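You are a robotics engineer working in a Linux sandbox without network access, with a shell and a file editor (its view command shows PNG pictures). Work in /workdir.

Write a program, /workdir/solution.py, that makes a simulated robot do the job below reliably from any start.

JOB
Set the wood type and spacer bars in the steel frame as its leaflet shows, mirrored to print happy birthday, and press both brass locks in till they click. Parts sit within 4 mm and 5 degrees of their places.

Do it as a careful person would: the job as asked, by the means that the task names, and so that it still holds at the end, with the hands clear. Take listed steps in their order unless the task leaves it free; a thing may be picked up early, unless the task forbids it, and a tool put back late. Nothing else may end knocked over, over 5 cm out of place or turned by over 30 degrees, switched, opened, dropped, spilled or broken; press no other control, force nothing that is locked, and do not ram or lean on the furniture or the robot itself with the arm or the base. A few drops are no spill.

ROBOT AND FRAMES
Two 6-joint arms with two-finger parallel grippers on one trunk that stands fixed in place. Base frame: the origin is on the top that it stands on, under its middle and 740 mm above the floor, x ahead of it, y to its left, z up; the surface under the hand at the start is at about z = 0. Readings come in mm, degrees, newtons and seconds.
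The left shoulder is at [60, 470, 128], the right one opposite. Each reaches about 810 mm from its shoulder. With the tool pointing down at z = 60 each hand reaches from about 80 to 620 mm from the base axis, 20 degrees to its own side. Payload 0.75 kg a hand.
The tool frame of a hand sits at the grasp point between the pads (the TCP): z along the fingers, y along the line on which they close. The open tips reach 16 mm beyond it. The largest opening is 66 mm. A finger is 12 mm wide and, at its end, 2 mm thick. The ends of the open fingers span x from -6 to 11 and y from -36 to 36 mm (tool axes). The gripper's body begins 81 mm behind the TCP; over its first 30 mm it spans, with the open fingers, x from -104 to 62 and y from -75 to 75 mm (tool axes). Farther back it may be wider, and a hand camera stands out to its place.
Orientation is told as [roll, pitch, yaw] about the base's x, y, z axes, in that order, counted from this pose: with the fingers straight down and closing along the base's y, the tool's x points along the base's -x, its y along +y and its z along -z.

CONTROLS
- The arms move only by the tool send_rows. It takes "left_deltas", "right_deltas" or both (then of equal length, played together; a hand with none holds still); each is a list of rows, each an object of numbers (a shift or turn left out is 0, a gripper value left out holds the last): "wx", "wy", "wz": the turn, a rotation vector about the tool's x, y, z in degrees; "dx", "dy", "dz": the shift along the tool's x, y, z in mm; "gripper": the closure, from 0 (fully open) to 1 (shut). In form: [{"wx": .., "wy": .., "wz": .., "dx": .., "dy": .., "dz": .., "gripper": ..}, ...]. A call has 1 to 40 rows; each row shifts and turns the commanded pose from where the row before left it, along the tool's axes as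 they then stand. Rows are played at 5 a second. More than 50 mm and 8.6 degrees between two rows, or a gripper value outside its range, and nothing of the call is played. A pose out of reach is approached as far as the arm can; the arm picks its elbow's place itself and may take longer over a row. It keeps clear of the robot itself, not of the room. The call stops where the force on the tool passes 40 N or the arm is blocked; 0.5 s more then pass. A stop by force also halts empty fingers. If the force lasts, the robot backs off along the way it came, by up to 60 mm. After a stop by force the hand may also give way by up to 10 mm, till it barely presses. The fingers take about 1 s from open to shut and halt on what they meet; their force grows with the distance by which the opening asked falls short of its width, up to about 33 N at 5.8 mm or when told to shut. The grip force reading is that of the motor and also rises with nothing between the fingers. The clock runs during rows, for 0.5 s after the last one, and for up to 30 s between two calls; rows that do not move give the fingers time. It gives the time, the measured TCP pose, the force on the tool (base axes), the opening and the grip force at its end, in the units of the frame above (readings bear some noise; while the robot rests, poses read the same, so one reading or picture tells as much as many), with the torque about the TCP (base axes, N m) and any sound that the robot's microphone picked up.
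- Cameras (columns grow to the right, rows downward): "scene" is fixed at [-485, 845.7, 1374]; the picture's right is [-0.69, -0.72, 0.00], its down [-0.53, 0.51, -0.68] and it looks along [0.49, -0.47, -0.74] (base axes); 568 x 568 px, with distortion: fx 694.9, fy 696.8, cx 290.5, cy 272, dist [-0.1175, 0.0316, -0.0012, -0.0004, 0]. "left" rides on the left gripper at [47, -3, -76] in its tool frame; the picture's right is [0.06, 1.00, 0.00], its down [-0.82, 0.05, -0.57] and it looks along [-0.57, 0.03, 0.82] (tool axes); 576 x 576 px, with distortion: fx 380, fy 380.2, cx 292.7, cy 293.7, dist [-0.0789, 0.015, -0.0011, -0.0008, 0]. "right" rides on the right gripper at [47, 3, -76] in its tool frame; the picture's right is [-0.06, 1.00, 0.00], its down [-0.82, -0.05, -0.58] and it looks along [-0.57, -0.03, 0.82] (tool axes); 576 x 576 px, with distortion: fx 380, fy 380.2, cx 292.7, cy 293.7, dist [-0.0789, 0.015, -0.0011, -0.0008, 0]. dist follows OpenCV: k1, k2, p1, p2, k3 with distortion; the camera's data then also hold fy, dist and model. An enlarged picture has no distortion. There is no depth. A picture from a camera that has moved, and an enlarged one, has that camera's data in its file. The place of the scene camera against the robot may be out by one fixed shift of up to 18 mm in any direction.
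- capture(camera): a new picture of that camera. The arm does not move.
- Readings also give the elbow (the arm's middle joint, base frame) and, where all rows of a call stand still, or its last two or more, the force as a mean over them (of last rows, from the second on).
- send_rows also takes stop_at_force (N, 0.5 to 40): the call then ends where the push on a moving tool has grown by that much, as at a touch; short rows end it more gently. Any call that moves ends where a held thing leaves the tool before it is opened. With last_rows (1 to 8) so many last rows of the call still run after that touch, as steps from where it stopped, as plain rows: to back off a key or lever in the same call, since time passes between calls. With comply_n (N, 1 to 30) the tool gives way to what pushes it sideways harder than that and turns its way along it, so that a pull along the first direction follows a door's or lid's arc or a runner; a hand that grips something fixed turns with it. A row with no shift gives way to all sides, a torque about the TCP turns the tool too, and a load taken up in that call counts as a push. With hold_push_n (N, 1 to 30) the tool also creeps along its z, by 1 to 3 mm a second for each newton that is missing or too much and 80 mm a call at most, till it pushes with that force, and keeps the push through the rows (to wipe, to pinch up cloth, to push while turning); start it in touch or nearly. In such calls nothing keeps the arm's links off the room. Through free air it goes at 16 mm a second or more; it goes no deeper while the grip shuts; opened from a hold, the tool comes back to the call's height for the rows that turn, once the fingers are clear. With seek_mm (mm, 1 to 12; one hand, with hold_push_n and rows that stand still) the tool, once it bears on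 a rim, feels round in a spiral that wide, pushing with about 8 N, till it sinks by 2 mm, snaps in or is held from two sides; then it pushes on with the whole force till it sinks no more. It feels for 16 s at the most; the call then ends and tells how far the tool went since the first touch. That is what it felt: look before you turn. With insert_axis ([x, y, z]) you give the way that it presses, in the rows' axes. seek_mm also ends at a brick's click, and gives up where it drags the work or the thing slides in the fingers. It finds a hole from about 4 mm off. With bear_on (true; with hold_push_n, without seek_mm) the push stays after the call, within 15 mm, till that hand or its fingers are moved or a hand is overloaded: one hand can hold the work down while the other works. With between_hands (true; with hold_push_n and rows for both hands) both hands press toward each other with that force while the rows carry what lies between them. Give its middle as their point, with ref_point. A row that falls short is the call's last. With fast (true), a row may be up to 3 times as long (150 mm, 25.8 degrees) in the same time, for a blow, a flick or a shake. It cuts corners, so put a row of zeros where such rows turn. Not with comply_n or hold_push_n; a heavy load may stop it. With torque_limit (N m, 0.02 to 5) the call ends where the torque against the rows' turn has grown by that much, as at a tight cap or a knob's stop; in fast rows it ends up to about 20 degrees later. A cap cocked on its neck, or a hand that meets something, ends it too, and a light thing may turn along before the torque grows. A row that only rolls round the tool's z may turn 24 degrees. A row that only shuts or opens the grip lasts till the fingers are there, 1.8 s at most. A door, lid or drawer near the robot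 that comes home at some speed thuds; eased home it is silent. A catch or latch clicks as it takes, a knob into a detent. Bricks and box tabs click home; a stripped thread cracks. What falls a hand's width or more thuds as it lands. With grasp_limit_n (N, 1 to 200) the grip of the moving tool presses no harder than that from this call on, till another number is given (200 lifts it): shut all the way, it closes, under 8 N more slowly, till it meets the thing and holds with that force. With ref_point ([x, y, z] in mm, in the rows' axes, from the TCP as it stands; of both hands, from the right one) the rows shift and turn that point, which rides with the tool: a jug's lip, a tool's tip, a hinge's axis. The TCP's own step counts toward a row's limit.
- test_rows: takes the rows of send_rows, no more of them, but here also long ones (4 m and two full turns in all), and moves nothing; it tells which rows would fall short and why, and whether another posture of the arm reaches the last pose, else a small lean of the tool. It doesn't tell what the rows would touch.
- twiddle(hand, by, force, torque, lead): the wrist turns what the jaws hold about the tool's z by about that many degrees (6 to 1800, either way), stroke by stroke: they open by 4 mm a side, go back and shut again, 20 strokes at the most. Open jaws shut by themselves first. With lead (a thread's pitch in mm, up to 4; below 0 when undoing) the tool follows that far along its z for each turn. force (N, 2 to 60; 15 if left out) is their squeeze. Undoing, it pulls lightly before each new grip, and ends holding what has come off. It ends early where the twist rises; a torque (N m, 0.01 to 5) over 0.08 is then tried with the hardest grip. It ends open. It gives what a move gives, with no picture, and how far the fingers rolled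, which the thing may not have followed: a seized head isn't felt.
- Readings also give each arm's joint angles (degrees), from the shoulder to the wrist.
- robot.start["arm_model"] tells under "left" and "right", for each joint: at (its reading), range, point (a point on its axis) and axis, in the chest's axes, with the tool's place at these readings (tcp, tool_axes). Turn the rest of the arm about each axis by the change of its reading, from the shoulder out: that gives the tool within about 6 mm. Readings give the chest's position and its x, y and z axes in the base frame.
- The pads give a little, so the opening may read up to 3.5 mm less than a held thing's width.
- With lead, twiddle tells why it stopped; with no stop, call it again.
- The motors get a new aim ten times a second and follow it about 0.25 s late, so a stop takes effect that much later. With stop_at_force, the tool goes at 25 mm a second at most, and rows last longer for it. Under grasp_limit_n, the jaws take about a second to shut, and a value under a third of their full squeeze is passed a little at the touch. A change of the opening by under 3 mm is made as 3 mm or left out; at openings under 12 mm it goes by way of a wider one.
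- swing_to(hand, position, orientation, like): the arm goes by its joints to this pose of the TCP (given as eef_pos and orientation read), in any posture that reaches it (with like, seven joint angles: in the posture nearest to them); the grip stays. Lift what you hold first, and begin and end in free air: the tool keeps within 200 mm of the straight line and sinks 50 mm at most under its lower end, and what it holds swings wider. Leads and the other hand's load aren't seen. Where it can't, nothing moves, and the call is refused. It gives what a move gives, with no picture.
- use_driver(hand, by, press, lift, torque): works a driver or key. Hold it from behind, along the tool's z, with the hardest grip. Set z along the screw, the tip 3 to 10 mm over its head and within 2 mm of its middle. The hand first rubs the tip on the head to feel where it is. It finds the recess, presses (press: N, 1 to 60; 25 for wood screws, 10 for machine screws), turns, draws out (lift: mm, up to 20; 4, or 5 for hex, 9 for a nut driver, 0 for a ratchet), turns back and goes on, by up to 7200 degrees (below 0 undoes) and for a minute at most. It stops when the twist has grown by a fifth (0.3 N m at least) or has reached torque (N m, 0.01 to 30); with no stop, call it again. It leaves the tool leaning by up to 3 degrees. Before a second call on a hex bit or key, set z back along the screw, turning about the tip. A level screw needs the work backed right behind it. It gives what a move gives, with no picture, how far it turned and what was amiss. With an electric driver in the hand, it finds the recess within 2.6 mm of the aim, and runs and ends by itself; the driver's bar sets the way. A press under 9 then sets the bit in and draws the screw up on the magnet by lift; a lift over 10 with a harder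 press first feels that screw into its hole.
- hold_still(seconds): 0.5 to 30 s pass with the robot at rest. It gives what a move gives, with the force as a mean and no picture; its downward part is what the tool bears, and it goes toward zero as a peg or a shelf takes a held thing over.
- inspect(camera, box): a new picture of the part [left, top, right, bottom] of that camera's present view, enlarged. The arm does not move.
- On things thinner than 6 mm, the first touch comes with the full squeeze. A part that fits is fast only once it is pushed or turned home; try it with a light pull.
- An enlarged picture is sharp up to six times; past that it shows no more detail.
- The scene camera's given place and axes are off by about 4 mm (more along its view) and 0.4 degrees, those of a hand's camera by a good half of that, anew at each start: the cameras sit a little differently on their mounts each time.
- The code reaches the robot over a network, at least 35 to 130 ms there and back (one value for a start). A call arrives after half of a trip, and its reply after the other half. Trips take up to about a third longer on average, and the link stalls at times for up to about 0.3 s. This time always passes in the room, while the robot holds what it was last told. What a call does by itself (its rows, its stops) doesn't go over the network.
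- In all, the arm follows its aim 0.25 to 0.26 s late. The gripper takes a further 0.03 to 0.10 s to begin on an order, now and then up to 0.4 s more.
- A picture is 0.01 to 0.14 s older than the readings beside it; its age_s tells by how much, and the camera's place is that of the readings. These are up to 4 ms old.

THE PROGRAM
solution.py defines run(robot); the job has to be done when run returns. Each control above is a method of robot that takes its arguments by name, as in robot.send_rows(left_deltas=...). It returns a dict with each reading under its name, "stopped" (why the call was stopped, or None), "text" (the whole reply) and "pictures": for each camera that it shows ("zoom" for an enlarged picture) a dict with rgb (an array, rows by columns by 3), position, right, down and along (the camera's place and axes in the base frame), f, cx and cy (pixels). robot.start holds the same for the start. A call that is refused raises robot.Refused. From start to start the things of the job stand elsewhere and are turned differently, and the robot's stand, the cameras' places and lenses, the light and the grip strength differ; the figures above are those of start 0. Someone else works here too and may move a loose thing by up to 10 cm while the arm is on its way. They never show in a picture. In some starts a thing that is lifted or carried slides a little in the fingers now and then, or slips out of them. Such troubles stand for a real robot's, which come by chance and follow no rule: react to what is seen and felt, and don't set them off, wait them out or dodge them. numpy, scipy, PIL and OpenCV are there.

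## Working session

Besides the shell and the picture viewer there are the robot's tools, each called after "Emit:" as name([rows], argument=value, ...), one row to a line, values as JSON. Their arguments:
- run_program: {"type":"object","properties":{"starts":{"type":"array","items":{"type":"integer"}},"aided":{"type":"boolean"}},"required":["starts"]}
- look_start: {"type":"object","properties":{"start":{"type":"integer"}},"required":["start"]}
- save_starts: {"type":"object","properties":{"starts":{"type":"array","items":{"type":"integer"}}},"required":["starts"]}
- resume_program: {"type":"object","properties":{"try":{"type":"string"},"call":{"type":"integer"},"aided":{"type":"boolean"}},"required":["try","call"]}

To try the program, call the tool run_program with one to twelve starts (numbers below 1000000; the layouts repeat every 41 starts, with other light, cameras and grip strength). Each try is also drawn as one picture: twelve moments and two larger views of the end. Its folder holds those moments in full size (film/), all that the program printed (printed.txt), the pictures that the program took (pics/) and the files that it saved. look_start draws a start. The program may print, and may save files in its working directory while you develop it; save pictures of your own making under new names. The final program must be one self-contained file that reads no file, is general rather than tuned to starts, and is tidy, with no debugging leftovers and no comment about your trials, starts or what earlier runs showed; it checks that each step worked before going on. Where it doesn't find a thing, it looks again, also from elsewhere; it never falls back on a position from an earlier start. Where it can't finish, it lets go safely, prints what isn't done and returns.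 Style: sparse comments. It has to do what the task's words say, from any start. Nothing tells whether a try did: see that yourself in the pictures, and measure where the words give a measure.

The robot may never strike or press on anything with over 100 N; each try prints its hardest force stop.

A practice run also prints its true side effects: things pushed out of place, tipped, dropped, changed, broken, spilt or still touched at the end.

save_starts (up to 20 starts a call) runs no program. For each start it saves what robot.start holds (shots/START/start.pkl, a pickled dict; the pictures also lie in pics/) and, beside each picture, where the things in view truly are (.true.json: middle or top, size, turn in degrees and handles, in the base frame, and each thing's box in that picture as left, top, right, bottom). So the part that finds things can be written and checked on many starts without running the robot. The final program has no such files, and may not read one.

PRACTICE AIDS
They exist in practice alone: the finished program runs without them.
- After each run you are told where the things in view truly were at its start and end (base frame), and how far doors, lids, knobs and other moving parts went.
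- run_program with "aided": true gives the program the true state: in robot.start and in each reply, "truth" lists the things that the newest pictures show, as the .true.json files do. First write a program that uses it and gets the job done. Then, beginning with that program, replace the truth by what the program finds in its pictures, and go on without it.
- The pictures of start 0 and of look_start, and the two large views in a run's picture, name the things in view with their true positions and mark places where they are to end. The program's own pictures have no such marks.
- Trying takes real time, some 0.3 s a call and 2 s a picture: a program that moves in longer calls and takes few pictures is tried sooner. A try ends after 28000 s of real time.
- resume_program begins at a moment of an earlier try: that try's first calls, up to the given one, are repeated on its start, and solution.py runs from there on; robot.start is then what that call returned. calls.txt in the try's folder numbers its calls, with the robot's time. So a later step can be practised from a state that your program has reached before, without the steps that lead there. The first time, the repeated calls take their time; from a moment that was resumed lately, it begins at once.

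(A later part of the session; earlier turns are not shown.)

```bash
cd /workdir/w; cat src/d_arm.py src/e_bench.py
```

```text
UPPER, FORE, HAND, BEND = 305.85, 300.0, 199.75, 11.23
LIMITS = np.array([[-120, 76.5], [-104, 70], [2, 178], [-175, 175], [-105, 126], [-175, 175.0]])
EASY = np.array([[-113, 75], [-97, 65], [28, 158], [-110, 110], [12, 121], [-168, 168.0]])


def adjoint(T):
    """Carries a small shift and turn (mm, degrees) out of T's axes."""
    R, p = T[:3, :3], T[:3, 3]
    A = np.zeros((6, 6))
    A[:3, :3] = A[3:, 3:] = R
    A[:3, 3:] = np.radians(np.cross(p, R.T).T)
    return A


class Model:
    """An arm's kinematics, and how its true place differs from its readings, learnt from pictures of the frame."""

    SPREAD = np.array([15, 2, 2, 4, 3, 4] + [100, 100, 3] + [0.3, 0.3, 0.3] + [0.4, 0.4, 0.4])
    NOISE = doubt(0.6, 0.6, 0.6, 0.15, 0.15, 0.15)

    def __init__(self, side):
        self.side = s = side
        self.shoulder = np.array([60, 470 * s, 128.0])
        axes = [[0.0598 * s, -0.8166, -0.5742], [0.9982, 0.0489 * s, 0.0344 * s], [0, -0.5752, 0.818]]
        self.mount = pose(Rotation.from_matrix(axes).as_matrix(), (47, -3 * s, -76))
        self.x, self.cov = np.zeros(len(self.SPREAD)), np.diag(self.SPREAD ** 2)
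        self.sightings = []

    def chain(self, q):
        A = Rz(-self.side * q[0])
        B = A @ Ry(q[1] + q[2])
        C = B @ Rz(-self.side * q[3])
        R = C @ Ry(q[4]) @ Rz(-self.side * q[5])
        elbow = self.shoulder + UPPER * (A @ Ry(q[1] + BEND))[:, 2]
        wrist = elbow + FORE * B[:, 2]
        axes = np.array([-self.side * A[:, 2], A[:, 1], A[:, 1], -self.side * B[:, 2], C[:, 1], -self.side * R[:, 2]])
        return pose(R, wrist + HAND * R[:, 2]), axes, np.array([self.shoulder] * 2 + [elbow] + [wrist] * 3)

    def forward(self, q):
        return self.chain(q)[0]

    def inverse(self, T):
        R, s = T[:3, :3], self.side
        w = T[:3, 3] - HAND * R[:, 2] - self.shoulder
        c = (w @ w - UPPER ** 2 - FORE ** 2) / (2 * UPPER * FORE)
        if abs(c) > 1:
            return None
        e = np.arccos(c)
        q0 = -s * np.degrees(np.arctan2(w[1], w[0]))
        q1 = np.degrees(np.arctan2(np.hypot(w[0], w[1]), w[2]) - np.arctan2(FORE * np.sin(e), UPPER + FORE * c)) - BEND
        q2 = np.degrees(e) + BEND
        M = (Rz(-s * q0) @ Ry(q1 + q2)).T @ R
        wrist = -s * np.arctan2(M[1, 2], M[0, 2]), np.arccos(np.clip(M[2, 2], -1, 1)), -s * np.arctan2(M[2, 1], -M[2, 0])
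        return np.r_[q0, q1, q2, np.degrees(wrist)]

    def loads(self, q):
        """How far each joint's outer mass hangs off its axis."""
        T, axes, points = self.chain(q)
        lever = np.cross(T[:3, 3] - 100 * T[:3, 2] - points, (0, 0, -1))
        out = np.zeros((6, 3))
        out[[1, 2, 3, 4], [0, 1, 2, 2]] = ((lever * axes).sum(1) / (0.1, 400, 300, 100, 100, 100))[1:5]
        return out

    def tool(self, q):
        return shift(*self.x[6:9]) @ self.forward(q + self.x[:6] + self.loads(q) @ self.x[12:])

    def joints(self, T):
        """The joint readings at which the tool truly stands at T."""
        q = self.inverse(shift(*-self.x[6:9]) @ T)
        return None if q is None else q - self.x[:6] - self.loads(q - self.x[:6]) @ self.x[12:]

    def camera(self, q):
        """The camera's pose, and how it moves (in its own axes) with each learnt value."""
        load = self.loads(q)
        T, axes, points = self.chain(q + self.x[:6] + load @ self.x[12:])
        C = T @ self.mount @ pose(turn(self.x[9:12]))
        R, J = C[:3, :3], np.zeros((6, len(self.x)))
        J[:3, :6], J[3:, :6] = np.radians(np.cross(axes, C[:3, 3] - points) @ R).T, (axes @ R).T
        J[:3, 6:9], J[3:, 9:12], J[:, 12:] = R.T, EYE, J[:, :6] @ load
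        return shift(*self.x[6:9]) @ C, J

    def camera_doubt(self, q):
        J = self.camera(q)[1]
        return J @ self.cov @ J.T + self.NOISE

    def learn(self, q, C, info):
        """Takes in that the camera stood at C, as sure as info says."""
        self.sightings.append((q, C, inv(inv(info + 1e-6 * np.eye(6)) + self.NOISE)))
        self.solve(3)

    def solve(self, rounds):
        for _ in range(rounds):
            A, b = np.diag(self.SPREAD ** -2.0), -self.x / self.SPREAD ** 2
            for i, (q, C, weight) in enumerate(self.sightings):
                model, J = self.camera(q)
                r = untwist(inv(model) @ C)
                if len(self.sightings) > 4:
                    weight = weight / (1 + r @ weight @ r / 30)
                A, b = A + J.T @ weight @ J, b + J.T @ weight @ r
            self.cov = inv(A)
            self.x = self.x + self.cov @ b


BODY = np.vstack([
    grid(np.linspace(-40, 62, 7), np.linspace(-75, 75, 9), (-81,)), grid((-40, 10, 62), (-75, 0, 75), (-115,)),
    grid((-60, -80, -104), np.linspace(-45, 45, 5), (-88,)), grid((-104,), (-45, 0, 45), (-135,)),
    grid((40, 55), (-20, 0, 20), (-74,)), grid((-45, 45), (-45, 45), (-160, -200, -235))])
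FINGER = np.array([(x, y, 16 - d) for d in (0, 4, 9, 15, 22, 30, 40, 52, 66, 82) for y in (0.04 * d, 1.5 + 0.32 * d)
                   for x in np.linspace(-1.5 - 0.17 * d, 8.6 + 0.24 * d, 3)])


def fingers(opening):
    one = FINGER + (0, opening / 2, 0)
    return np.vstack([one, one * (1, -1, 1)])


class Arm(Model):
    """Moves an arm. Weight and friction leave each joint short of its aim, so aims lead by that much."""

    PLAY = np.array([0.32, 0.1, 0.42, 0.13, 0.08, 0.28])
    SAG = np.array([0.97, 0.6, 0.48])

    def __init__(self, robot, name):
        super().__init__(1 if name == "left" else -1)
        self.robot, self.name = robot, name
        self.read(robot.start)
        self.goal, self.aim, self.adrift = self.q, self.aim_for(self.q), False
        self.held, self.lost, self.clicks = None, None, 0

    @property
    def T(self):
        return self.tool(self.q)

    def read(self, reply):
        R = Rotation.from_euler("xyz", reply[self.name + "_orientation"], degrees=True).as_matrix()
        self.q = self.inverse(pose(R @ DOWN, reply[self.name + "_eef_pos"]))
        if self.q is None:
            self.q = np.delete(np.array(reply[self.name + "_joint angles"], float), 2)
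        self.opening = reply[self.name + "_opening"]
        self.reply = reply

    def reaches(self, T, ease=0):
        """The joints for a pose if it lies within the arm's easy range, by ease degrees."""
        q = self.joints(T)
        spare = ease * np.array([0.25, 0.5, 1, 1, 1, 1])
        return q if q is not None and (q > EASY[:, 0] + spare).all() and (q < EASY[:, 1] - spare).all() else None

    def cramped(self, q):
        p = self.forward(q)[:3, 3]
        return p[0] < 190 or norm(p[:2] - self.shoulder[:2]) < 215 or q[2] > 138

    def objection(self, qs):
        """Why the robot, which keeps clear of itself, would cut a path short, if it would."""
        if not any(self.cramped(q) for q in qs):
            return None
        text = self.robot.test_rows(**{self.name + "_deltas": self.rows(qs)})["text"]
        return text if "fall short" in text else None

    def aim_for(self, q):
        return self.forward(q - self.loads(q) @ self.SAG)

    def rows(self, qs):
        aim, rows = self.aim, []
        for q in qs:
            T = self.aim_for(q)
            rows.append(dict(zip(("dx", "dy", "dz", "wx", "wy", "wz"), untwist(inv(aim) @ T).round(5).tolist())))
            aim = T
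        return rows

    def send(self, rows, **options):
        try:
            self.read(self.robot.send_rows(**{self.name + "_deltas": rows}, **options))
        except self.robot.Refused as reason:
            raise Mishap(f"a move was refused: {reason}")
        self.clicks += any(sound in str(self.reply.get("heard")) for sound in ("snap", "click"))
        if self.reply["stopped"]:
            self.goal, self.aim, self.adrift = self.q, self.aim_for(self.q), True
        if self.held and self.opening < self.held.width - 6:
            self.lost, self.held = Thing(self.held.part, self.T @ inv(self.held.G)), None
            raise Mishap(f"the {self.lost.part.name} slipped out of the hand")
        if self.reply["stopped"]:
            raise Mishap("the arm was stopped")

    def follow(self, qs, openings=(), touching=False, **options):
        """Plays joint waypoints, and openings given with the numbers of their rows."""
        aims, lead, last = [], np.zeros(6), self.goal
        for q in qs:
            lead = np.clip(lead + (q - last) / 0.03, -1, 1)
            aims.append(q + lead * (self.PLAY + 0.5 * np.abs(self.loads(q)[:, 0])))
            last = q
        rows = self.rows(aims + [aims[-1], aims[-1], last])
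        for i, opening in openings:
            rows[i]["gripper"] = float(np.clip(1 - opening / 66, 0, 1))
        for i in range(0, len(rows), 40):
            self.send(rows[i:i + 40], **options)
        self.goal, self.aim = last, self.aim_for(last)
        off = self.T[:3, 3] - self.tool(last)[:3, 3]
        held_up = 11 < norm(off) < 25 and off[2] > -0.4 * norm(off) and not options.get("fast")
        if not touching and not held_up:
            trust = 1.0 if self.adrift or np.abs(last - self.q).max() > 1.7 else 0.3
            self.goal, self.aim, self.adrift = self.q, self.aim_for(last + trust * (self.q - last)), False

    def swings(self, qs):
        """Waypoints along a path that is straight in the joints, eased at both ends."""
        qs = np.array([self.goal, *qs])
        fine = np.vstack([qs[:1]] + [np.linspace(a, b, 9)[1:] for a, b in zip(qs, qs[1:])])
        poses = [self.forward(q) for q in fine]
        steps = np.array([untwist(inv(a) @ b) for a, b in zip(poses, poses[1:])])
        time = np.r_[0, np.cumsum(np.abs(np.column_stack([norm(steps[:, :3], axis=1), steps[:, 3:]]) / (38, 7, 7, 14)).max(1) + 1e-6)]
        n = int(time[-1]) + 4
        speed = np.minimum(np.minimum(np.arange(n) + 0.7, n - np.arange(n) - 0.6) / 2.2, 1)
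        ticks = np.cumsum(speed) / speed.sum() * time[-1]
        return list(np.column_stack([np.interp(ticks, time, joint) for joint in fine.T]))

    def glide(self, path, pace=8, **options):
        """Goes along straight lines through true poses, pace mm a row. A number in the path is an opening to take there."""
        qs, openings, last = [], [], self.tool(self.goal)
        for T in path:
            if np.isscalar(T):
                qs += [qs[-1]] * 3 if qs else [self.goal]
                openings.append((len(qs) - 1, T))
                qs.append(qs[-1])
                continue
            d = untwist(inv(last) @ T)
            n = int(max(norm(d[:3]), 3 * norm(d[3:])) / pace) + 1
            qs += [self.joints(last @ twist(d * (i + 1) / n)) for i in range(n)]
            last = T
        if any(q is None or (q < LIMITS[:, 0]).any() or (q > LIMITS[:, 1]).any() for q in qs):
            raise Mishap("a straight move is out of reach")
        self.follow(qs, openings, **options)

    def settle(self, path, within=2.0):
        """Goes along a path in free air, and corrects what friction has left."""
        for _ in range(4):
            self.glide(path, 10)
            path = path[-1:]
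            off = untwist(inv(path[0]) @ self.T)
            if norm(off[:3]) < within and norm(off[3:]) < 0.6 * within:
                break
        if norm(off[:3]) > 5:
            raise Mishap("something is in the hand's way")

    def view(self):
        view = View(self.robot.capture(camera=self.name)["pictures"][self.name], self.camera(self.q)[0])
        view.tool = view.T @ inv(self.mount)
        for P in finger_points(self.opening, 1.0):
            view.cover(view.free, apply(view.tool, P))
        return view


def find_fingers(view, arm):
    """How far the fingers appear from where the camera's mount puts them."""
    view, shape, cov = view.unmasked(), finger_shape(arm.opening), doubt(3, 3, 3, 0.02, 0.02, 0.02)
    fits = [view.fit(shape, view.tool @ shift(x, y), cov, (6, 4, 2.5, 1.5, 1), mean=view.tool) for x, y in grid((-2, 0, 2), (-2, 0, 2))]
    return (inv(view.tool) @ max(fits, key=lambda f: f.quality).T)[:3, 3]


def octagon(x, y, apothem, top):
    return [(pose(Rz(a), (x, y, top / 2)), np.array([apothem, 0.415 * apothem, top / 2])) for a in (0, 45, 90, 135)]


ROBOT = octagon(0, 0, 55, 25) + octagon(0, 0, 30, 600)
for y in (-470, 470):
    ROBOT += octagon(60, y, 98, 14) + octagon(60, y, 68, 190)
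TABLE = span(-400, 1200, -900, 900, -100, 0)


class Obstacles:
    def __init__(self, boxes):
        T = np.array([b[0] for b in boxes])
        self.R, self.p, self.half = T[:, :3, :3], T[:, :3, 3], np.array([b[1] for b in boxes])

    def gaps(self, P, among=slice(None)):
        d = np.abs((P - self.p[among, None]) @ self.R[among]) - self.half[among, None]
        return norm(np.maximum(d, 0), axis=2) + np.minimum(d.max(2), 0)

    def clearance(self, P):
        mid = P.mean(0)
        near = self.gaps(mid[None])[:, 0] < norm(P - mid, axis=1).max() + 30
        return self.gaps(P, near).min() if near.any() else 30.0

    def room(self, T, opening, spare=5):
        """How clear a hand is of everything; its body keeps some more distance than its fingers."""
        return min(self.clearance(apply(T, fingers(opening))), self.clearance(apply(T, BODY)) - spare)


class Bench:
    """What is known of the work place, and the ways to look at it and to move about in it."""

    def __init__(self, robot):
        self.robot = robot
        self.arms = [Arm(robot, "left"), Arm(robot, "right")]
        self.frame, self.slab = None, None
        self.things, self.placed = [], []
        self.active = None

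    def leaflet(self):
        x0, x1, y0, y1 = self.slab if self.slab else (0, 480, -50, 50)
        return moved(pose(Ry(15), (x1 - 2, (y0 + y1) / 2, 0)), [span(0, 120, -217, 217, 0, 340)])

    def set_parts(self):
        return [Thing(t.part, self.frame @ t.T).box for t in self.placed]

    def obstacles(self, without=None):
        boxes = [TABLE, *ROBOT, *self.leaflet(), *[t.box for t in self.things if t is not without]]
        if self.slab:
            boxes += [span(*self.slab, 0, SLAB), *moved(self.frame, FRAME.solids), *self.set_parts()]
        else:
            boxes += [span(0, 700, -600, 600, 0, 35)]
        return Obstacles(boxes)

    def rests_at(self, xy):
        """How a part may rest at a place: its lean, the ground's height, and how unsure that lean is."""
        x0, x1, y0, y1 = self.slab
        out = np.array([x0 - xy[0], xy[0] - x1, y0 - xy[1], xy[1] - y1])
        rests = [(EYE, SLAB, 1.0)] * int(out.max() < 14) + [(EYE, 0.0, 1.0)] * int(out.max() > 0)
        if out.max() < 28:
            rests += [((Ry(-22), Ry(22), Rx(22), Rx(-22))[k], 5.5, 5.0) for k in np.flatnonzero(out > -12)]
        return rests

    def use(self, arm):
        """Clears the middle of the other arm."""
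        if self.active is not arm:
            self.active = other = self.arms[arm.side > 0]
            self.travel(other, pose(DOWN, (250, other.side * 340, 230)))
            self.active = arm

    def routes(self, arm, T, opening):
        """Lists of joint waypoints from here to T that keep the hand and its load clear."""
        goal = arm.reaches(T)
        if goal is None:
            return
        obstacles, here = self.obstacles(), arm.tool(arm.goal)
        load = apply(inv(arm.held.G), arm.held.part.rim[0]) if arm.held else np.zeros((1, 3))

        def room(q):
            T = arm.tool(q)
            return min(obstacles.room(T, max(opening, arm.opening)), obstacles.clearance(apply(T, load)))

        def lifted(T, z, reach=None):
            p = T[:3, 3] if reach is None else arm.shoulder + reach * unit((T[:3, 3] - arm.shoulder) * (1, 1, 0))
            return arm.reaches(pose(T[:3, :3], (*p[:2], max(z, T[2, 3]))))

        hubs = [arm.reaches(pose(Rz(arm.side * a) @ DOWN, (300, arm.side * 230, z))) for z in (120, 190) for a in (0, -90, 90)]
        ways = [[]] + [[lifted(here, z), lifted(T, z)] for z in (100, 140, 200)]
        ways += [[lifted(here, z), lifted(here, z, 330), *via, lifted(T, z, 330), lifted(T, z)]
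                 for via in [[]] + [[hub] for hub in hubs] for z in (110, 190)]
        first, last, tight = room(arm.goal), room(goal), []
        for way in ways:
            qs = [arm.goal] + [q for q in way if q is not None] + [goal]
            path = np.vstack([np.linspace(a, b, int(np.abs(b - a) @ (0.5, 0.5, 0.4, 0.2, 0.2, 0.1)) + 2) for a, b in zip(qs, qs[1:])])
            gone = np.minimum(first - 1 + 0.8 * np.abs(path - path[0]).sum(1), last - 1 + 0.8 * np.abs(path - goal).sum(1))
            worst = min(room(q) - min(18, need) for q, need in zip(path, gone))
            if worst >= 0:
                yield arm.swings(qs[1:])
            elif worst > -13:
                tight.append((-worst, qs[1:]))
        for _, qs in sorted(tight, key=lambda t: t[0]):
            yield arm.swings(qs)

    def route(self, arm, T, opening, onward=()):
        """The first route that the robot accepts, as well as the poses to be taken after it."""
        for qs in itertools.islice(self.routes(arm, T, opening), 8):
            objection = arm.objection(qs[::len(qs) // 30 + 1] + qs[-1:] + [arm.joints(T) for T in onward])
            if objection is None:
                return qs
            if "no clear posture" in objection:
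                break
        return None

    def travel(self, arm, T, opening=None):
        self.use(arm)
        qs = self.route(arm, T, opening or 0)
        if qs is None:
            raise Mishap("no clear way for the arm")
        arm.follow(qs, [] if opening is None else [(0, opening)], fast=True)
        if norm(arm.T[:3, 3] - T[:3, 3]) > 20:
            raise Mishap("the arm did not get through")

    def outlooks(self, arm, point, far, toward=EYE[2]):
        """Hand poses from which the camera sees a point from about the given side, best first."""
        ray = arm.mount[:3, :3] @ unit(np.array([0, -0.28, 1]))
        found = []
        for yaw, tilt in itertools.product(range(0, 360, 15), range(-30, 31, 10)):
            R = Rz(yaw) @ Ry(tilt) @ DOWN
            T = pose(R, point - R @ (far * ray + arm.mount[:3, 3]))
            q = arm.reaches(T, 4)
            if q is not None and abs(q[3]) < 80:
                found.append((angle(-R @ ray, toward) + 0.03 * np.abs(q - arm.q).sum(), T))
        obstacles = self.obstacles()
        return ((cost, T) for cost, T in sorted(found, key=lambda f: f[0]) if obstacles.room(T, 66) > 15)

    def look(self, arm, point, far, toward=EYE[2]):
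        for _, T in itertools.islice(self.outlooks(arm, point, far, toward), 0, 60, 3):
            try:
                self.travel(arm, T, None if arm.held else 66)
                return arm.view()
            except Mishap:
                if arm.lost:
                    raise
        return None

    def nearest_arm(self, p):
        return self.arms[int(p[1] < 0)]

    def calibrate(self, arm):
        """Learns from several pictures of the frame where the hand and its camera truly are."""
        s = arm.side
        guesses = [(300, 0), (320, 110 * s), (320, -90 * s), (220, 0), (400, 0)]
        for guess in ([] if self.frame is None else [self.frame[:2, 3]]) + guesses:
            view = self.look(arm, np.array([guess[0], guess[1] + 30 * s, 20]), 310)
            fit = view and search_frame(view, guess)
            if fit and fit.quality > 0.5 and len(fit.match) > 130:
                break
        else:
            raise Failure("the steel frame is not to be seen")
        if self.frame is None:
            self.frame = level(fit.T, SLAB)
        tips = []
        for step in ((0, 60, 130, -90, 0), (0, 40, 120, 0, 0), (0, 30, 120, 90, 25), (0, -20, 95, 90, 25), None):
            if fit.quality > 0.5:
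                A = adjoint(inv(fit.T) @ view.T)
                tips.append(find_fingers(view, arm))
                arm.learn(arm.q, self.frame @ inv(fit.T) @ view.T, A.T @ fit.info @ A / 10)
            if step is None:
                break
            x, y, z, yaw, tilt = step
            T = self.frame @ pose(Rz(s * yaw) @ Ry(tilt) @ DOWN, (x, s * y, z))
            self.travel(arm, next(M @ T for M in (shift(y=s * d) for d in range(0, 200, 20)) if arm.reaches(M @ T, 5) is not None))
            view = arm.view()
            fit = max(search_frame(view, self.frame[:2, 3], 40), track(view, FRAME, self.frame, doubt(9, 9, 9, 3, 3, 3), spread=3.0),
                      key=lambda f: f.match.sum())
        if len(tips) < 4:
            raise Failure("the frame's pictures disagree")
        arm.mount = shift(*-np.median(tips, 0)) @ arm.mount
        arm.solve(3)

    def align(self):
        """Turns and shifts all that was learnt so that the two shoulders stand where they truly do."""
        left, right = feet = [arm.shoulder + arm.x[6:9] * (1, 1, 0) for arm in self.arms]
        yaw = np.degrees(np.arctan2(*(left - right)[:2]))
        M = shift(*(self.arms[0].shoulder + self.arms[1].shoulder) / 2) @ pose(Rz(yaw)) @ shift(*-(left + right) / 2)
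        self.frame = M @ self.frame
        for arm, foot in zip(self.arms, feet):
            arm.x[0] -= arm.side * yaw
            arm.x[6:8] = (apply(M, foot) - arm.shoulder)[:2]

    def measure_slab(self, views):
        """The slab's sides are where grey turns to the table's colour."""
        centre, reach, mm = self.frame[:2, 3], 560, 2.0
        sums, counts = 0, 0
        for view in views:
            plan = Plan(view, centre, SLAB, reach, mm)
            red = plan.warp(view.log[..., 0] - view.log[..., 1])
            xy = np.dstack(np.meshgrid(*[np.arange(plan.size) * mm] * 2)) + plan.origin
            good = cv2.erode(plan.free, np.ones((7, 7))) * (norm(xy - view.eye[:2], axis=2) < 260)
            slopes = np.array([cv2.Sobel(red, -1, 1, 0, ksize=5), cv2.Sobel(red, -1, 0, 1, ksize=5)])
            sums, counts = sums + np.tanh(slopes / 4) * good, counts + good
        slopes, offsets = sums / np.maximum(counts, 1), np.arange(plan.size) * mm - reach
        sides = []
        for axis, (least, across) in enumerate(((95, 380), (200, 120))):
            band = np.abs(offsets) < across
            profile = slopes[0][band].sum(0) if axis == 0 else slopes[1][:, band].sum(1)
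            sides += [centre[axis] + offsets[(s * profile * (s * offsets > least) * (s * offsets < 2.6 * least)).argmax()] for s in (-1, 1)]
        self.slab = tuple(sides)

    def notice(self, view, centre, reach, target=None):
        """Brings the list of loose things up to date from a picture."""
        for box in [*ROBOT, *self.leaflet(), *moved(self.frame, [span(-82, 82, -98, 98, 0, RIM)]), *self.set_parts()]:
            view.cover(view.free, corners(box))
        finder = Finder(view, centre, reach, self.rests_at)
        kept = []
        for thing in self.things:
            P = apply(thing.T, thing.part.rim[0])
            others = [t.box for t in self.things if t is not thing]
            inside = (np.abs(finder.flat(P) - finder.size / 2) < finder.size / 2 - 8).all(1)
            shown = (view.sees(P) & inside & ~hidden(P, view.eye, others)).mean()
            if thing is target or shown > 0.6 and not thing.sure:
                if shown < 0.8:
                    kept.append(thing)
                continue
            if shown > 0.8 and finder.confirm(thing, others).score < 0.4 * min(thing.score, 150):
                continue
            kept.append(thing)
            if thing.sure:
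                finder.erase(thing)
        weak = [t for t in self.things if t not in kept and not t.sure and t is not target]
        seeds = [target.p] if target and target.part.kind != "bar" else []
        found = [t for t in finder.everything(target is not None, seeds) if -30 < t.p[0] < 640 and abs(t.p[1]) < 580
                 and norm((t.p - self.nearest_arm(t.p).shoulder)[:2]) > 115]
        for thing in found:
            ray = view.eye - thing.p
            sunk = min(ground for _, ground, _ in self.rests_at(thing.p)) - corners(thing.box)[:, 2].min() - 0.7
            thing.T = shift(*ray / ray[2] * np.clip(sunk, 0, 3)) @ thing.T
            thing.close = norm(ray) < 210 and thing.whole > 0.9
        if target in kept and any(t.overlaps(target) and t.whole > 0.6 and t.score > 0.5 * target.score for t in found):
            kept.remove(target)
        self.things = []
        rivals = kept + found + [t for t in weak if t.score > 80 and any(t.overlaps(f) for f in found)]
        for thing in sorted(rivals, key=lambda t: -t.strength * (2 if t.close and t in found else 1)):
            if not any(thing.overlaps(t) for t in self.things):
                self.things.append(thing)
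        return [t for t in found if t in self.things]

    def survey_views(self, arm, turn=0):
        spots = ((470, 90), (470, 310), (310, 390), (140, 320), (100, 150), (290, 200))
        toward = unit(np.array([np.cos(2.1 * turn), np.sin(2.1 * turn), 3])) if turn else EYE[2]
        for x, y in spots:
            view = self.look(arm, np.array([x, arm.side * y, 20.0]), 300, toward)
            if view:
                yield view

    def explore(self):
        for arm in self.arms:
            self.calibrate(arm)
        self.align()
        views = [view for arm in self.arms[::-1] for view in self.survey_views(arm)]
        self.measure_slab(views)
        for view in views:
            self.notice(view, view.eye, 250)
```

```bash
cd /workdir/w; cat src/f_fetch.py; cat dev.py
```

```text
PADS = 1.1  # by how much the opening reads less than a held part's width


def above(T, height):
    return shift(z=height) @ T


def pad_at(R, point):
    """The tool pose with axes R that has the middle of its pads' ends at a point."""
    return pose(R, point) @ shift(-3.8, 0, -11)


def leaning(side, tilt):
    """Tool axes that close along x and lean to the arm's own side, with the camera looking down."""
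    return Rz(90 * side) @ Ry(tilt) @ DOWN


def inset(part, R, height):
    """How far toward +y the pads have to lie so that no finger juts out over the block set before."""
    edges = np.array([(x, 0, 16 - d) for d in range(25) for x in (-1.5 - 0.17 * d, 8.6 + 0.24 * d)])
    P = apply(pad_at(R, (0, 0, height)), edges)
    return max(0, 2 - part.half[1] - P[P[:, 2] < part.half[2] + 0.5, 1].min())


def strain(arm, q, T):
    """How awkward a posture is: twisted, stretched out, or close to the arm's own foot."""
    near = 205 - norm((T[:3, 3] - 100 * T[:3, 2] - arm.shoulder)[:2])
    return abs(q[3]) / 25 + abs(q[5]) / 100 + max(0, 42 - q[2], q[2] - 142) / 2 + max(0, near) / 3 - arm.side * T[1, 3] / 40


def released(part, T):
    """How a part comes to lie on the slab when it is let go at T."""
    return level(T, SLAB + part.half[2]) if T[2, 2] > 0.75 else T


class Grasp:
    def __init__(self, arm, thing, T, G, opening):
        self.arm, self.thing, self.part, self.G, self.opening, self.rest = arm, thing, thing.part, G, opening, None
        self.T, self.tries = T @ G, 0

    @property
    def width(self):
        return 2 * self.part.half[np.abs(self.G[:3, 1]).argmax()]


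class Fetcher(Bench):
    """Gets a part into a hand the way it has to be held, setting it down and turning it first where needed."""

    def __init__(self, robot):
        super().__init__(robot)
        self.tried = []

    def opening_for(self, arm, T, width, obstacles, least, ease=0):
        if arm.reaches(T, ease) is None or arm.reaches(above(T, 60), ease) is None:
            return None
        for gap in (16, 11, 7):
            opening = min(width + gap, 66)
            if all(obstacles.room(above(T, z), opening) > least for z in (0, 14, 35)):
                return opening
        return None

    def direct_grasps(self, thing, place, obstacles, least, ease=0):
        """Grasps with which a part can be set in its place."""
        part, options = thing.part, []
        for arm, flip, tilt in itertools.product(self.arms, (0, 180)[:1 + part.twofold], (25, 18, 32, 10)):
            R, top = leaning(arm.side, tilt), part.half[2]
            if part.kind == "bar":
                pads = [(abs(y - 36) / 4, (0, arm.side * y, top - 3)) for y in (36, 48, 24)]
            elif part.kind == "lock":
                pads = [(0, (0, 0, top - 3))]
            else:
                pads = [(3 * k + 0.8 * inset(part, R, z), (0, inset(part, R, z), z)) for k, z in enumerate((top - 4.5, top - 2.5))]
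            for cost, pad in pads:
                T, G = thing.T @ pose(Rz(flip)), pad_at(R, pad)
                q = arm.reaches(T @ G, ease)
                if q is not None:
                    options.append((cost + abs(tilt - 24) / 4 + strain(arm, q, T @ G) - (arm is self.active), arm, T, G))
        for _, arm, T, G in sorted(options, key=lambda o: o[0]):
            if all(arm.reaches(place @ shift(y=-12 * arm.side, z=z) @ G, 8) is not None for z in (0, 60)):
                opening = self.opening_for(arm, T @ G, 2 * part.half[0], obstacles, least, ease)
                if opening:
                    yield Grasp(arm, thing, T, G, opening)

    def other_grasps(self, thing, obstacles, flips, least, ease=0):
        """Grasps for moving a part, each with the part's axis that is to point up afterwards."""
        part, k = thing.part, np.abs(thing.T[2, :3]).argmax()
        up, options = EYE[k] * np.sign(thing.T[2, k]), []
        height = np.abs(up) @ part.half
        slides = (0, -25, 25, -50, 50) if part.kind == "bar" else (0,)
        skews = (0,) if flips else (0, 13, -13) if part.kind == "bar" else (0, 20, -20)
        for axis, s in itertools.product(range(3), (-1, 1)):
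            if axis == k or part.half[axis] > 26:
                continue
            y = s * EYE[axis]
            x = np.cross(y, -up)
            turns = [(new, tilt) for new, tilts in ((x, (-50, -55, -45)), (-x, (40, 35, 45))) for tilt in tilts if new[2] > up[2]]
            for new, tilt in turns if flips else [(up, t) for t in (0, 15, -15, 30, -30, -45, -55)]:
                for arm, lift, slide, skew in itertools.product(self.arms, (0, 3, 6), slides, skews):
                    pad = up * (max(9.5 - height if flips else height - 6, 0) + lift) + x * slide
                    if pad @ up > height - (1 if flips else -1):
                        continue
                    T = thing.T @ pose(turn(skew * (x if part.kind == "bar" else up)))
                    G = pad_at(np.column_stack([x, y, -up]) @ Ry(tilt), pad)
                    q = arm.reaches(T @ G, ease)
                    if q is not None:
                        cost = 1.5 * lift + abs(slide) / 5 + abs(skew) / 2 + 2 * (axis > 0) + strain(arm, q, T @ G)
                        options.append((cost + (abs(tilt + 5) - 45 if flips else tilt) ** 2 / 150, arm, T, G, new))
        for _, arm, T, G, new in sorted(options, key=lambda o: o[0]):
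            across = np.abs((T @ G)[:3, 1] @ thing.T[:3, :3]) @ part.bulk[1]
            opening = self.opening_for(arm, T @ G, 2 * across, obstacles, least, ease)
            if opening:
                yield Grasp(arm, thing, T, G, opening), new

    def righting_grasps(self, thing, obstacles, least, ease=0):
        """Grasps for turning a lying part face up. A bar on its narrow side is only tipped till it falls over."""
        if thing.part.kind != "bar":
            return self.other_grasps(thing, obstacles, True, least, ease)
        return ((grasp, unit(0.78 * up + EYE[2])) for grasp, up in self.other_grasps(thing, obstacles, False, least, ease)
                if abs(grasp.G[1, 2]) < 0.1 and apply(grasp.G, (0, 0, 16)) @ up > 0)

    def resting_places(self, grasp, up, obstacles):
        """Free places and turns on the slab where a grasp can leave its part with the given axis up."""
        arm, part, R = grasp.arm, grasp.part, Rotation.align_vectors(EYE[2], up)[0].as_matrix()
        x0, x1, y0, y1 = self.slab
        spots = grid(np.arange(x0 + 35, x1 - 60, 25), np.arange(y0 + 35, y1 - 30, 25), (SLAB + 45,))
        clutter = Obstacles([t.box for t in self.things if t is not grasp.thing] + moved(self.frame, FRAME.solids))
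        free = clutter.gaps(spots - (0, 0, 32)).min(0)
        cost = norm(spots[:, :2] - (290, 170 * arm.side), axis=1) / 6 - np.minimum(free, 75)
        used = []
        for spot in spots[np.argsort(cost)]:
            if len(used) < 10 and all(norm(spot - u) > 55 for u in used):
                used.append(spot)
                poses = [pose(Rz(a) @ R, (*spot[:2], SLAB + part.drop(R))) for a in range(0, 360, 15)]
                joints = [(arm.reaches(T @ grasp.G, 3), T) for T in poses]
                for _, T in sorted([(abs(q[3]) + abs(q[5]) / 5, T) for q, T in joints if q is not None], key=lambda c: c[0]):
                    if clutter.clearance(apply(T, part.rim[0])) > 15 and self.opening_for(arm, T @ grasp.G, grasp.width, obstacles, 0.8):
                        yield T

    def plan(self, thing, place):
        """The next grasp on a thing's way to its place; one that can't set it there has a place to rest it."""
        obstacles = self.obstacles(thing)
        for least in (0.8, -1.5, -5):
            if thing.upright:
                for grasp in self.direct_grasps(thing, place, obstacles, least):
                    if self.allowed(grasp):
                        return grasp
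            righting = () if thing.upright else self.righting_grasps(thing, obstacles, least - 0.8)
            for grasps in (righting, self.other_grasps(thing, obstacles, False, least)):
                for grasp, up in itertools.islice(filter(lambda g: self.allowed(g[0]), grasps), 5):
                    for T in itertools.islice(self.resting_places(grasp, up, obstacles), 60):
                        turned = (released(thing.part, pose(Rz(a) @ T[:3, :3], T[:3, 3])) for a in (-6, 6))
                        if all(self.handy(Thing(thing.part, M), place, obstacles) for M in turned):
                            grasp.rest = T
                            return grasp
        return None

    def handy(self, thing, place, obstacles):
        """Whether a thing is easily taken on from where it lies."""
        if thing.upright:
            grasps = self.direct_grasps(thing, place, obstacles, 3, 7)
        else:
            grasps = (grasp for grasp, _ in self.righting_grasps(thing, obstacles, 0.8, 7))
        return any(not g.arm.cramped(g.arm.joints(g.T)) for g in grasps)

    def allowed(self, grasp):
        """Whether a grasp has not been tried in vain, and keeps clear enough of the robot's own body."""
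        arm, T = grasp.arm, grasp.T
        if sum(norm(untwist(inv(old) @ T)) < 14 for old in self.tried) > 1:
            return False
        if not arm.cramped(arm.joints(T)):
            return True
        self.use(arm)
        inward = shift(*5 * unit((arm.shoulder - T[:3, 3]) * (1, 1, 0))) @ T
        return self.route(arm, above(T, 60), 66, [above(T, 30), T, inward]) is not None

    def choose(self, name):
        """The thing to go for next: the part itself, or else whatever may turn out to be it."""
        part = PARTS[name]

        def rank(t):
            if t.part is part and (t.upright or part.kind != "block"):
                return 3 - t.tries + min(t.strength, 1.2) * 1.5 + t.upright / 2 + t.strength / 100
            if t.part.kind == part.kind == "block" and not t.upright:
                return 2.5 - t.tries - abs(t.part.half[1] - part.half[1]) / 100 + (t.score > 85)
            return -9 if t.close else 1.5 - t.tries - t.sure - t.score / 1000

        best = max(self.things, key=rank, default=None)
        return best if best and rank(best) > 0.5 else None

    def inspect(self, thing, grasp):
        """Looks closely at a thing, at a bar so that both its ends show, and returns what lies there now."""
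        bar = thing.part.kind == "bar"
        if not bar and thing.upright and grasp and grasp.T[2, 2] < -0.7 and grasp.T[2, 0] > -0.1 and not thing.tries:
            self.travel(grasp.arm, above(grasp.T, 60), 66)
            view = grasp.arm.view()
        else:
            arm, far = grasp.arm if grasp else self.nearest_arm(thing.p), 230 if bar else 160
            toward = EYE[2] + 0.35 * thing.tries * Rz(130 * thing.tries)[:, 0]
            if not (thing.upright or bar):
                face = thing.T[:3, 2]
                sides = [toward + 0.75 * s * face for s in (1, -1)]
                toward = min(sides, key=lambda d: next(self.outlooks(arm, thing.p, far, d), (99,))[0] - 4 * d @ face)
            view = self.look(arm, thing.p, far, toward)
        if view is None:
            thing.tries += 1
            return None
        found = self.notice(view, thing.p, 150 if bar else 100, thing)
        seen = next((t for t in found if t.overlaps(thing)), None)
        if seen:
            seen.tries, seen.close = thing.tries, True
            if seen.part.kind == "bar" and (seen.whole < 0.9 or seen.strength < 0.7):
                seen.lead = 0
        elif thing in self.things:
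            thing.tries += 1
        else:
            self.search_near(thing.p)
        return seen

    def search_near(self, p):
        view = self.look(self.nearest_arm(p), np.array([p[0], p[1], 20.0]), 290)
        if view:
            self.notice(view, p, 200)

    def pick(self, grasp):
        arm, thing = grasp.arm, grasp.thing
        thing.tries, thing.close = thing.tries + 1, False
        self.tried.append(grasp.T)
        if arm is not self.active or norm(untwist(inv(arm.T) @ above(grasp.T, 60)) / (2, 2, 2, 1, 1, 1)) > 12:
            self.travel(arm, above(grasp.T, 60), grasp.opening)
        arm.settle([above(grasp.T, 45), grasp.opening, above(grasp.T, 17)])
        arm.glide([grasp.T, 0], 6, touching=True)
        if abs(arm.opening + PADS - grasp.width) > 4:
            arm.glide([grasp.opening, above(grasp.T, 60)], 12)
            return False
        self.things.remove(thing)
        arm.held = grasp
        arm.glide([above(grasp.T, 60)], 12)
        return True

    def check_grip(self, arm, view):
        """Fits the held part, which may have slid between the pads. Returns its box."""
        part, A = arm.held.part, np.kron(np.eye(2), arm.held.G[:3, :3])
        cov = A @ doubt(3, 0.7, 3, 1.5, 4, 1.5) @ A.T
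        pads = moved(view.tool, [span(-4, 12, s * (arm.opening / 2 + 1), s * (arm.opening / 2 + 9), -30, 16) for s in (-1, 1)])
        bare = view.unmasked()

        def worth(fit):
            between = distance(apply(inv(fit.T) @ view.tool, grid((3.8,), (0,), (0, 8, 16))), part.bulk).min() < 0.5
            return fit.quality * between

        fit = track(bare, part, view.tool @ inv(arm.held.G), cov, pads)
        if part.kind == "bar":
            fit = track(bare, part, fit.T @ shift(y=bare.bar_slide(fit.T)), cov, pads)
        if worth(fit) < 0.62:
            slid = [view.tool @ shift(z=11) @ pose(Ry(a), (x, 0, z - 11)) @ inv(arm.held.G)
                    for x, z, a in grid(range(-8, 9, 4), range(-4, 13, 4), range(-24, 25, 8))]
            fits = [bare.fit(part, T, cov, (8, 5, 3, 2, 1.5, 1), pads) for T in slid]
            fit = max([fit] + [f for f in fits if worth(f) > worth(fit) + 0.1], key=lambda f: (worth(f) > 0, f.match.sum()))
        if worth(fit) > 0.4:
            arm.held.G = inv(fit.T) @ view.tool
        arm.held.quality = fit.quality
        return Thing(part, view.tool @ inv(arm.held.G)).box

    def let_go(self, arm, gap, way=EYE[2]):
        arm.held, clear = None, shift(*24 * way) @ arm.T
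        arm.glide([min(arm.opening + gap, 66), clear, above(clear, 31), 66], 8)

    def set_down(self, arm, T):
        grasp = arm.held
        self.travel(arm, above(T @ grasp.G, 40))
        self.check_grip(arm, arm.view())
        arm.settle([above(T @ grasp.G, 12)], 3)
        arm.glide([above(T @ grasp.G, -3)], 4, touching=True)
        thing = Thing(grasp.part, released(grasp.part, T), grasp.thing.score)
        self.things.append(thing)
        tipped = abs(arm.T[2, 1]) > 0.5
        self.let_go(arm, *(7, -arm.T[:3, 2]) if tipped else (12,))
        return thing

    def put_aside(self, arm):
        """Leaves the held part on the slab, whichever way up is nearest."""
        grasp, obstacles = arm.held, self.obstacles()
        ups = np.vstack([EYE, -EYE])
        for up in sorted(ups, key=lambda up: up @ grasp.G[:3, 2] - 0.2 * up[2])[:2]:
            for T in self.resting_places(grasp, up, obstacles):
                return self.set_down(arm, T)
        raise Failure(f"there is no place to leave the {grasp.part.name}")

    def fetch(self, name, place):
        """Returns the arm that holds the named part, ready to be set in its place, or None."""
        if self.active.held:
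            return self.active
        searches, staged, self.tried = 0, None, self.tried[-6:]
        for _ in range(30):
            thing, staged = staged or self.choose(name), None
            if thing is None:
                searches += 1
                if searches > 2:
                    break
                for arm in self.arms:
                    for view in self.survey_views(arm, searches):
                        self.notice(view, view.eye, 250)
                continue
            wanted = thing.part.name == name or thing.part.kind == PARTS[name].kind and not thing.upright
            seen = self.inspect(thing, self.plan(thing, place) if wanted else None)
            if seen is None or not (seen.part.name == name or seen.part.kind == PARTS[name].kind and not seen.upright):
                continue
            grasp = self.plan(seen, place) if seen.lead > 6 or seen.tries > 1 else None
            if grasp is None:
                seen.tries += 1
            elif self.pick(grasp):
                if name == "bar" and (grasp.arm.opening + PADS < 16) != (grasp.width < 16):
                    # The grip tells that the bar lay on another side than it seemed to.
                    grasp.G = pose(Ry(90)) @ grasp.G
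                    staged = self.put_aside(grasp.arm)
                elif grasp.rest is not None:
                    staged = self.set_down(grasp.arm, grasp.rest)
                else:
                    return grasp.arm
        return None
import pickle,copyreg,time,os,sys,traceback
np.set_printoptions(precision=1,suppress=True,linewidth=200)
def _part(n): return PARTS[n]
class Spy:
    def __init__(s,r): s.r=r;s.n=0;s.Refused=r.Refused;s.start=r.start;s.t=r.start.get('t',0)
    def __getattr__(s,k):
        f=getattr(s.r,k)
        def g(**kw):
            s.n+=1;out=f(**kw);s.t=out.get('t',s.t)
            if out.get('stopped'): print('  STOP',s.n,out['stopped'])
            for key in out:
                if 'sound' in key or 'hear' in key: print('  SOUND',s.n,key,out[key])
            return out
        return g
def freeze(job):
    def th(t): return None if t is None else {**t.__dict__,'part':t.part.name,'slot':None if t.slot is None else SLOTS.index(t.slot)}
    d={k:v for k,v in job.__dict__.items() if k in('frame','slab','tried','astray')}
    return dict(d=d,things=[th(t) for t in job.things],placed=[th(t) for t in job.placed],active=job.active and job.active.name,
      missing=[p.name for p in job.missing],strays=[job.things.index(t) for t in job.strays if t in job.things],clicked=[job.placed.index(t) for t in job.clicked],unfelt=job.unfelt is not None,
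      arms=[{**{k:v for k,v in a.__dict__.items() if k not in('robot','reply')},'held':a.held and dict(part=a.held.part.name,G=a.held.G,width=a.held.width,rest=a.held.rest),'lost':th(getattr(a,'lost',None))} for a in job.arms])
def thaw(job,S):
    def th(d):
        if d is None: return None
        t=Thing(PARTS[d['part']],d['T']);t.__dict__.update({k:v for k,v in d.items() if k!='part'});t.slot=None if t.slot is None else SLOTS[t.slot];return t
    job.__dict__.update(S['d']);job.things=[th(d) for d in S['things']];job.placed=[th(d) for d in S['placed']]
    for t,s in zip(job.placed,SLOTS): t.slot=t.slot or s
    job.missing=[PARTS[n] for n in S.get('missing',[])];job.strays=[job.things[i] for i in S.get('strays',[])];job.clicked=[job.placed[i] for i in S.get('clicked',[])]
    job.unfelt=job.placed[-1] if S.get('unfelt') else None
    for a,d in zip(job.arms,S['arms']): 
        a.__dict__.update(d);a.lost=th(d.get('lost'));h=d['held']
        if h: a.held=Grasp(a,Thing(PARTS[h['part']],np.eye(4)),np.eye(4),h.get('G',h.get('T')),66);a.held.rest=h.get('rest');a.held.thing.score=150
    job.active=next((a for a in job.arms if a.name==S['active']),None)
VIEWS={};MOVES=[]
def desc(t): return f'{t.part.name}{"" if t.upright else "_"}@{t.p.round().astype(int).tolist()} {t.score:.0f}/{t.lead:.0f}'
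def instrument(job,spy):
    def wrap(cls,name,post):
        f=getattr(cls,name)
        def g(self,*a,**k):
            out=f(self,*a,**k);post(self,out,*a,**k);return out
        setattr(cls,name,g)
    def pv(arm,v): VIEWS[spy.n]=dict(T=v.T,tool=v.tool,op=arm.opening,arm=arm.name,state=freeze(job));v.n=spy.n
    wrap(Arm,'view',pv)
    f0=Arm.follow
    def fo(arm,qs,*a,**k):
        g0,a0=arm.goal,arm.q;out=f0(arm,qs,*a,**k);MOVES.append((spy.n,arm.name,g0,a0,np.array(qs),arm.q,k.get('touching',False),arm.held is not None));return out
    Arm.follow=fo
    wrap(Job,'inspect',lambda j,o,t,g:print(f'  [{spy.n}] inspect',desc(t),'->',o and desc(o)+' whole %.2f'%o.whole))
    wrap(Job,'pick',lambda j,o,g:print(f'  [{spy.n}] pick',g.arm.name,o,'open %.1f/%.1f'%(g.arm.opening,g.width),'tilt %.0f'%np.degrees(np.arcsin(g.T[2,0])),'q',g.arm.q.round(),'' if g.rest is None else f'rest {g.rest[:3,3]}'))
    def ps(j,o,a):
        j.F=o[1];print(f'  [{spy.n}] sight F',untwist(o[1]),a.held and f'G {untwist(inv(pose(leaning(a.side,25)))@pose(a.held.G[:3,:3]))[3:]} pad {apply(a.held.G,(3.8,0,11))} q{a.held.quality:.2f}')
    wrap(Job,'sight',ps)
    wrap(Job,'measure',lambda j,o,v,F,t:(o is not None and (not o or t is j.placed[-1] or np.abs(error(t)[[0,1,5]]).max()>1.7 and t.slot.p[0]>j.placed[-1].slot.p[0] or VERBOSE)) and print('      meas',t.part.name,o,error(t)[[0,1,5]],'q%.2f'%t.quality,'slide %.1f'%t.slide if t.part.kind=='bar' else ''))
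    wrap(Job,'stroke',lambda j,o,s,*a:print(f'  [{spy.n}] stroke',len(s),j.active.name,np.array(o)))
    wrap(Job,'stray_in',lambda j,o,v,F,p,*a:print(f'  [{spy.n}] stray_in',p.name,o and (desc(o),o.T[2,:3].round(2),round(o.quality,2))))
    def pg(arm,o,path,*a,touching=False,**k):
        F=getattr(job,'F',None)
        if touching and F is not None and not np.isscalar(path[-1]) and norm(path[-1][:2,3]-F[:2,3])<105:
            slot=next((s for s in SLOTS if all(t.slot is not s for t in job.placed)),None)
            M=(lambda T:untwist(inv(F@slot.T)@T@inv(arm.held.G))) if arm.held and slot else (lambda T:apply(inv(F)@T,(0,0,16)))
            print('     ',M(path[-1]).round(1),'->',M(arm.T).round(1),'' if arm.held else arm.reply[arm.name+'_wrist_force'])
    wrap(Arm,'glide',pg)
VERBOSE=False
class Until(Exception): pass
def run(robot):
    if QUIET: OUT=sys.stdout;LOG=sys.stdout=open('log.txt','w')
    spy=Spy(robot);job=Job(spy);instrument(job,spy)
    try:
        if RESUME:
            S=pickle.load(open(RESUME,'rb'));thaw(job,S);spy.n=S['n']
            if 'INJECT' in globals(): INJECT(job,spy)
        else:
            job.explore();print('frame',untwist(job.frame));print('slab',np.array(job.slab),[desc(t) for t in job.things],'cpu %.0f'%time.process_time())
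        if 'SETUP' in globals(): SETUP(job)
        adv=job.advance;seen=set()
        def advance():
            i=len(job.placed)+len(job.clicked)
            if i not in seen: pickle.dump({**freeze(job),'n':spy.n},open(f'state{i}.pkl','wb'))
            seen.add(i)
            print('== step',i,'call',spy.n,'t',spy.t,'cpu %.0f'%time.process_time())
            if i>=UNTIL: raise Until()
            adv()
        job.advance=advance
        try: job.work();job.withdraw();print('DONE t',spy.t,job.shortcomings())
        except Until: pass
        if EXTRA: EXTRA(job,spy)
    except Exception: traceback.print_exc(file=sys.stdout,limit=-4)
    finally:
        pickle.dump(dict(views=VIEWS,moves=MOVES),open('dev.pkl','wb'));sys.stdout.flush()
        if QUIET: LOG.close();sys.stdout=OUT;L=open('log.txt').read().splitlines();print('\n'.join(([l for l in L if l.startswith('Trying') or 'STOP' in l or 'SOUND' in l and 'snap' not in l][:8]+[l for l in L if l.startswith('==')][-1:]+L[-1:])))
```

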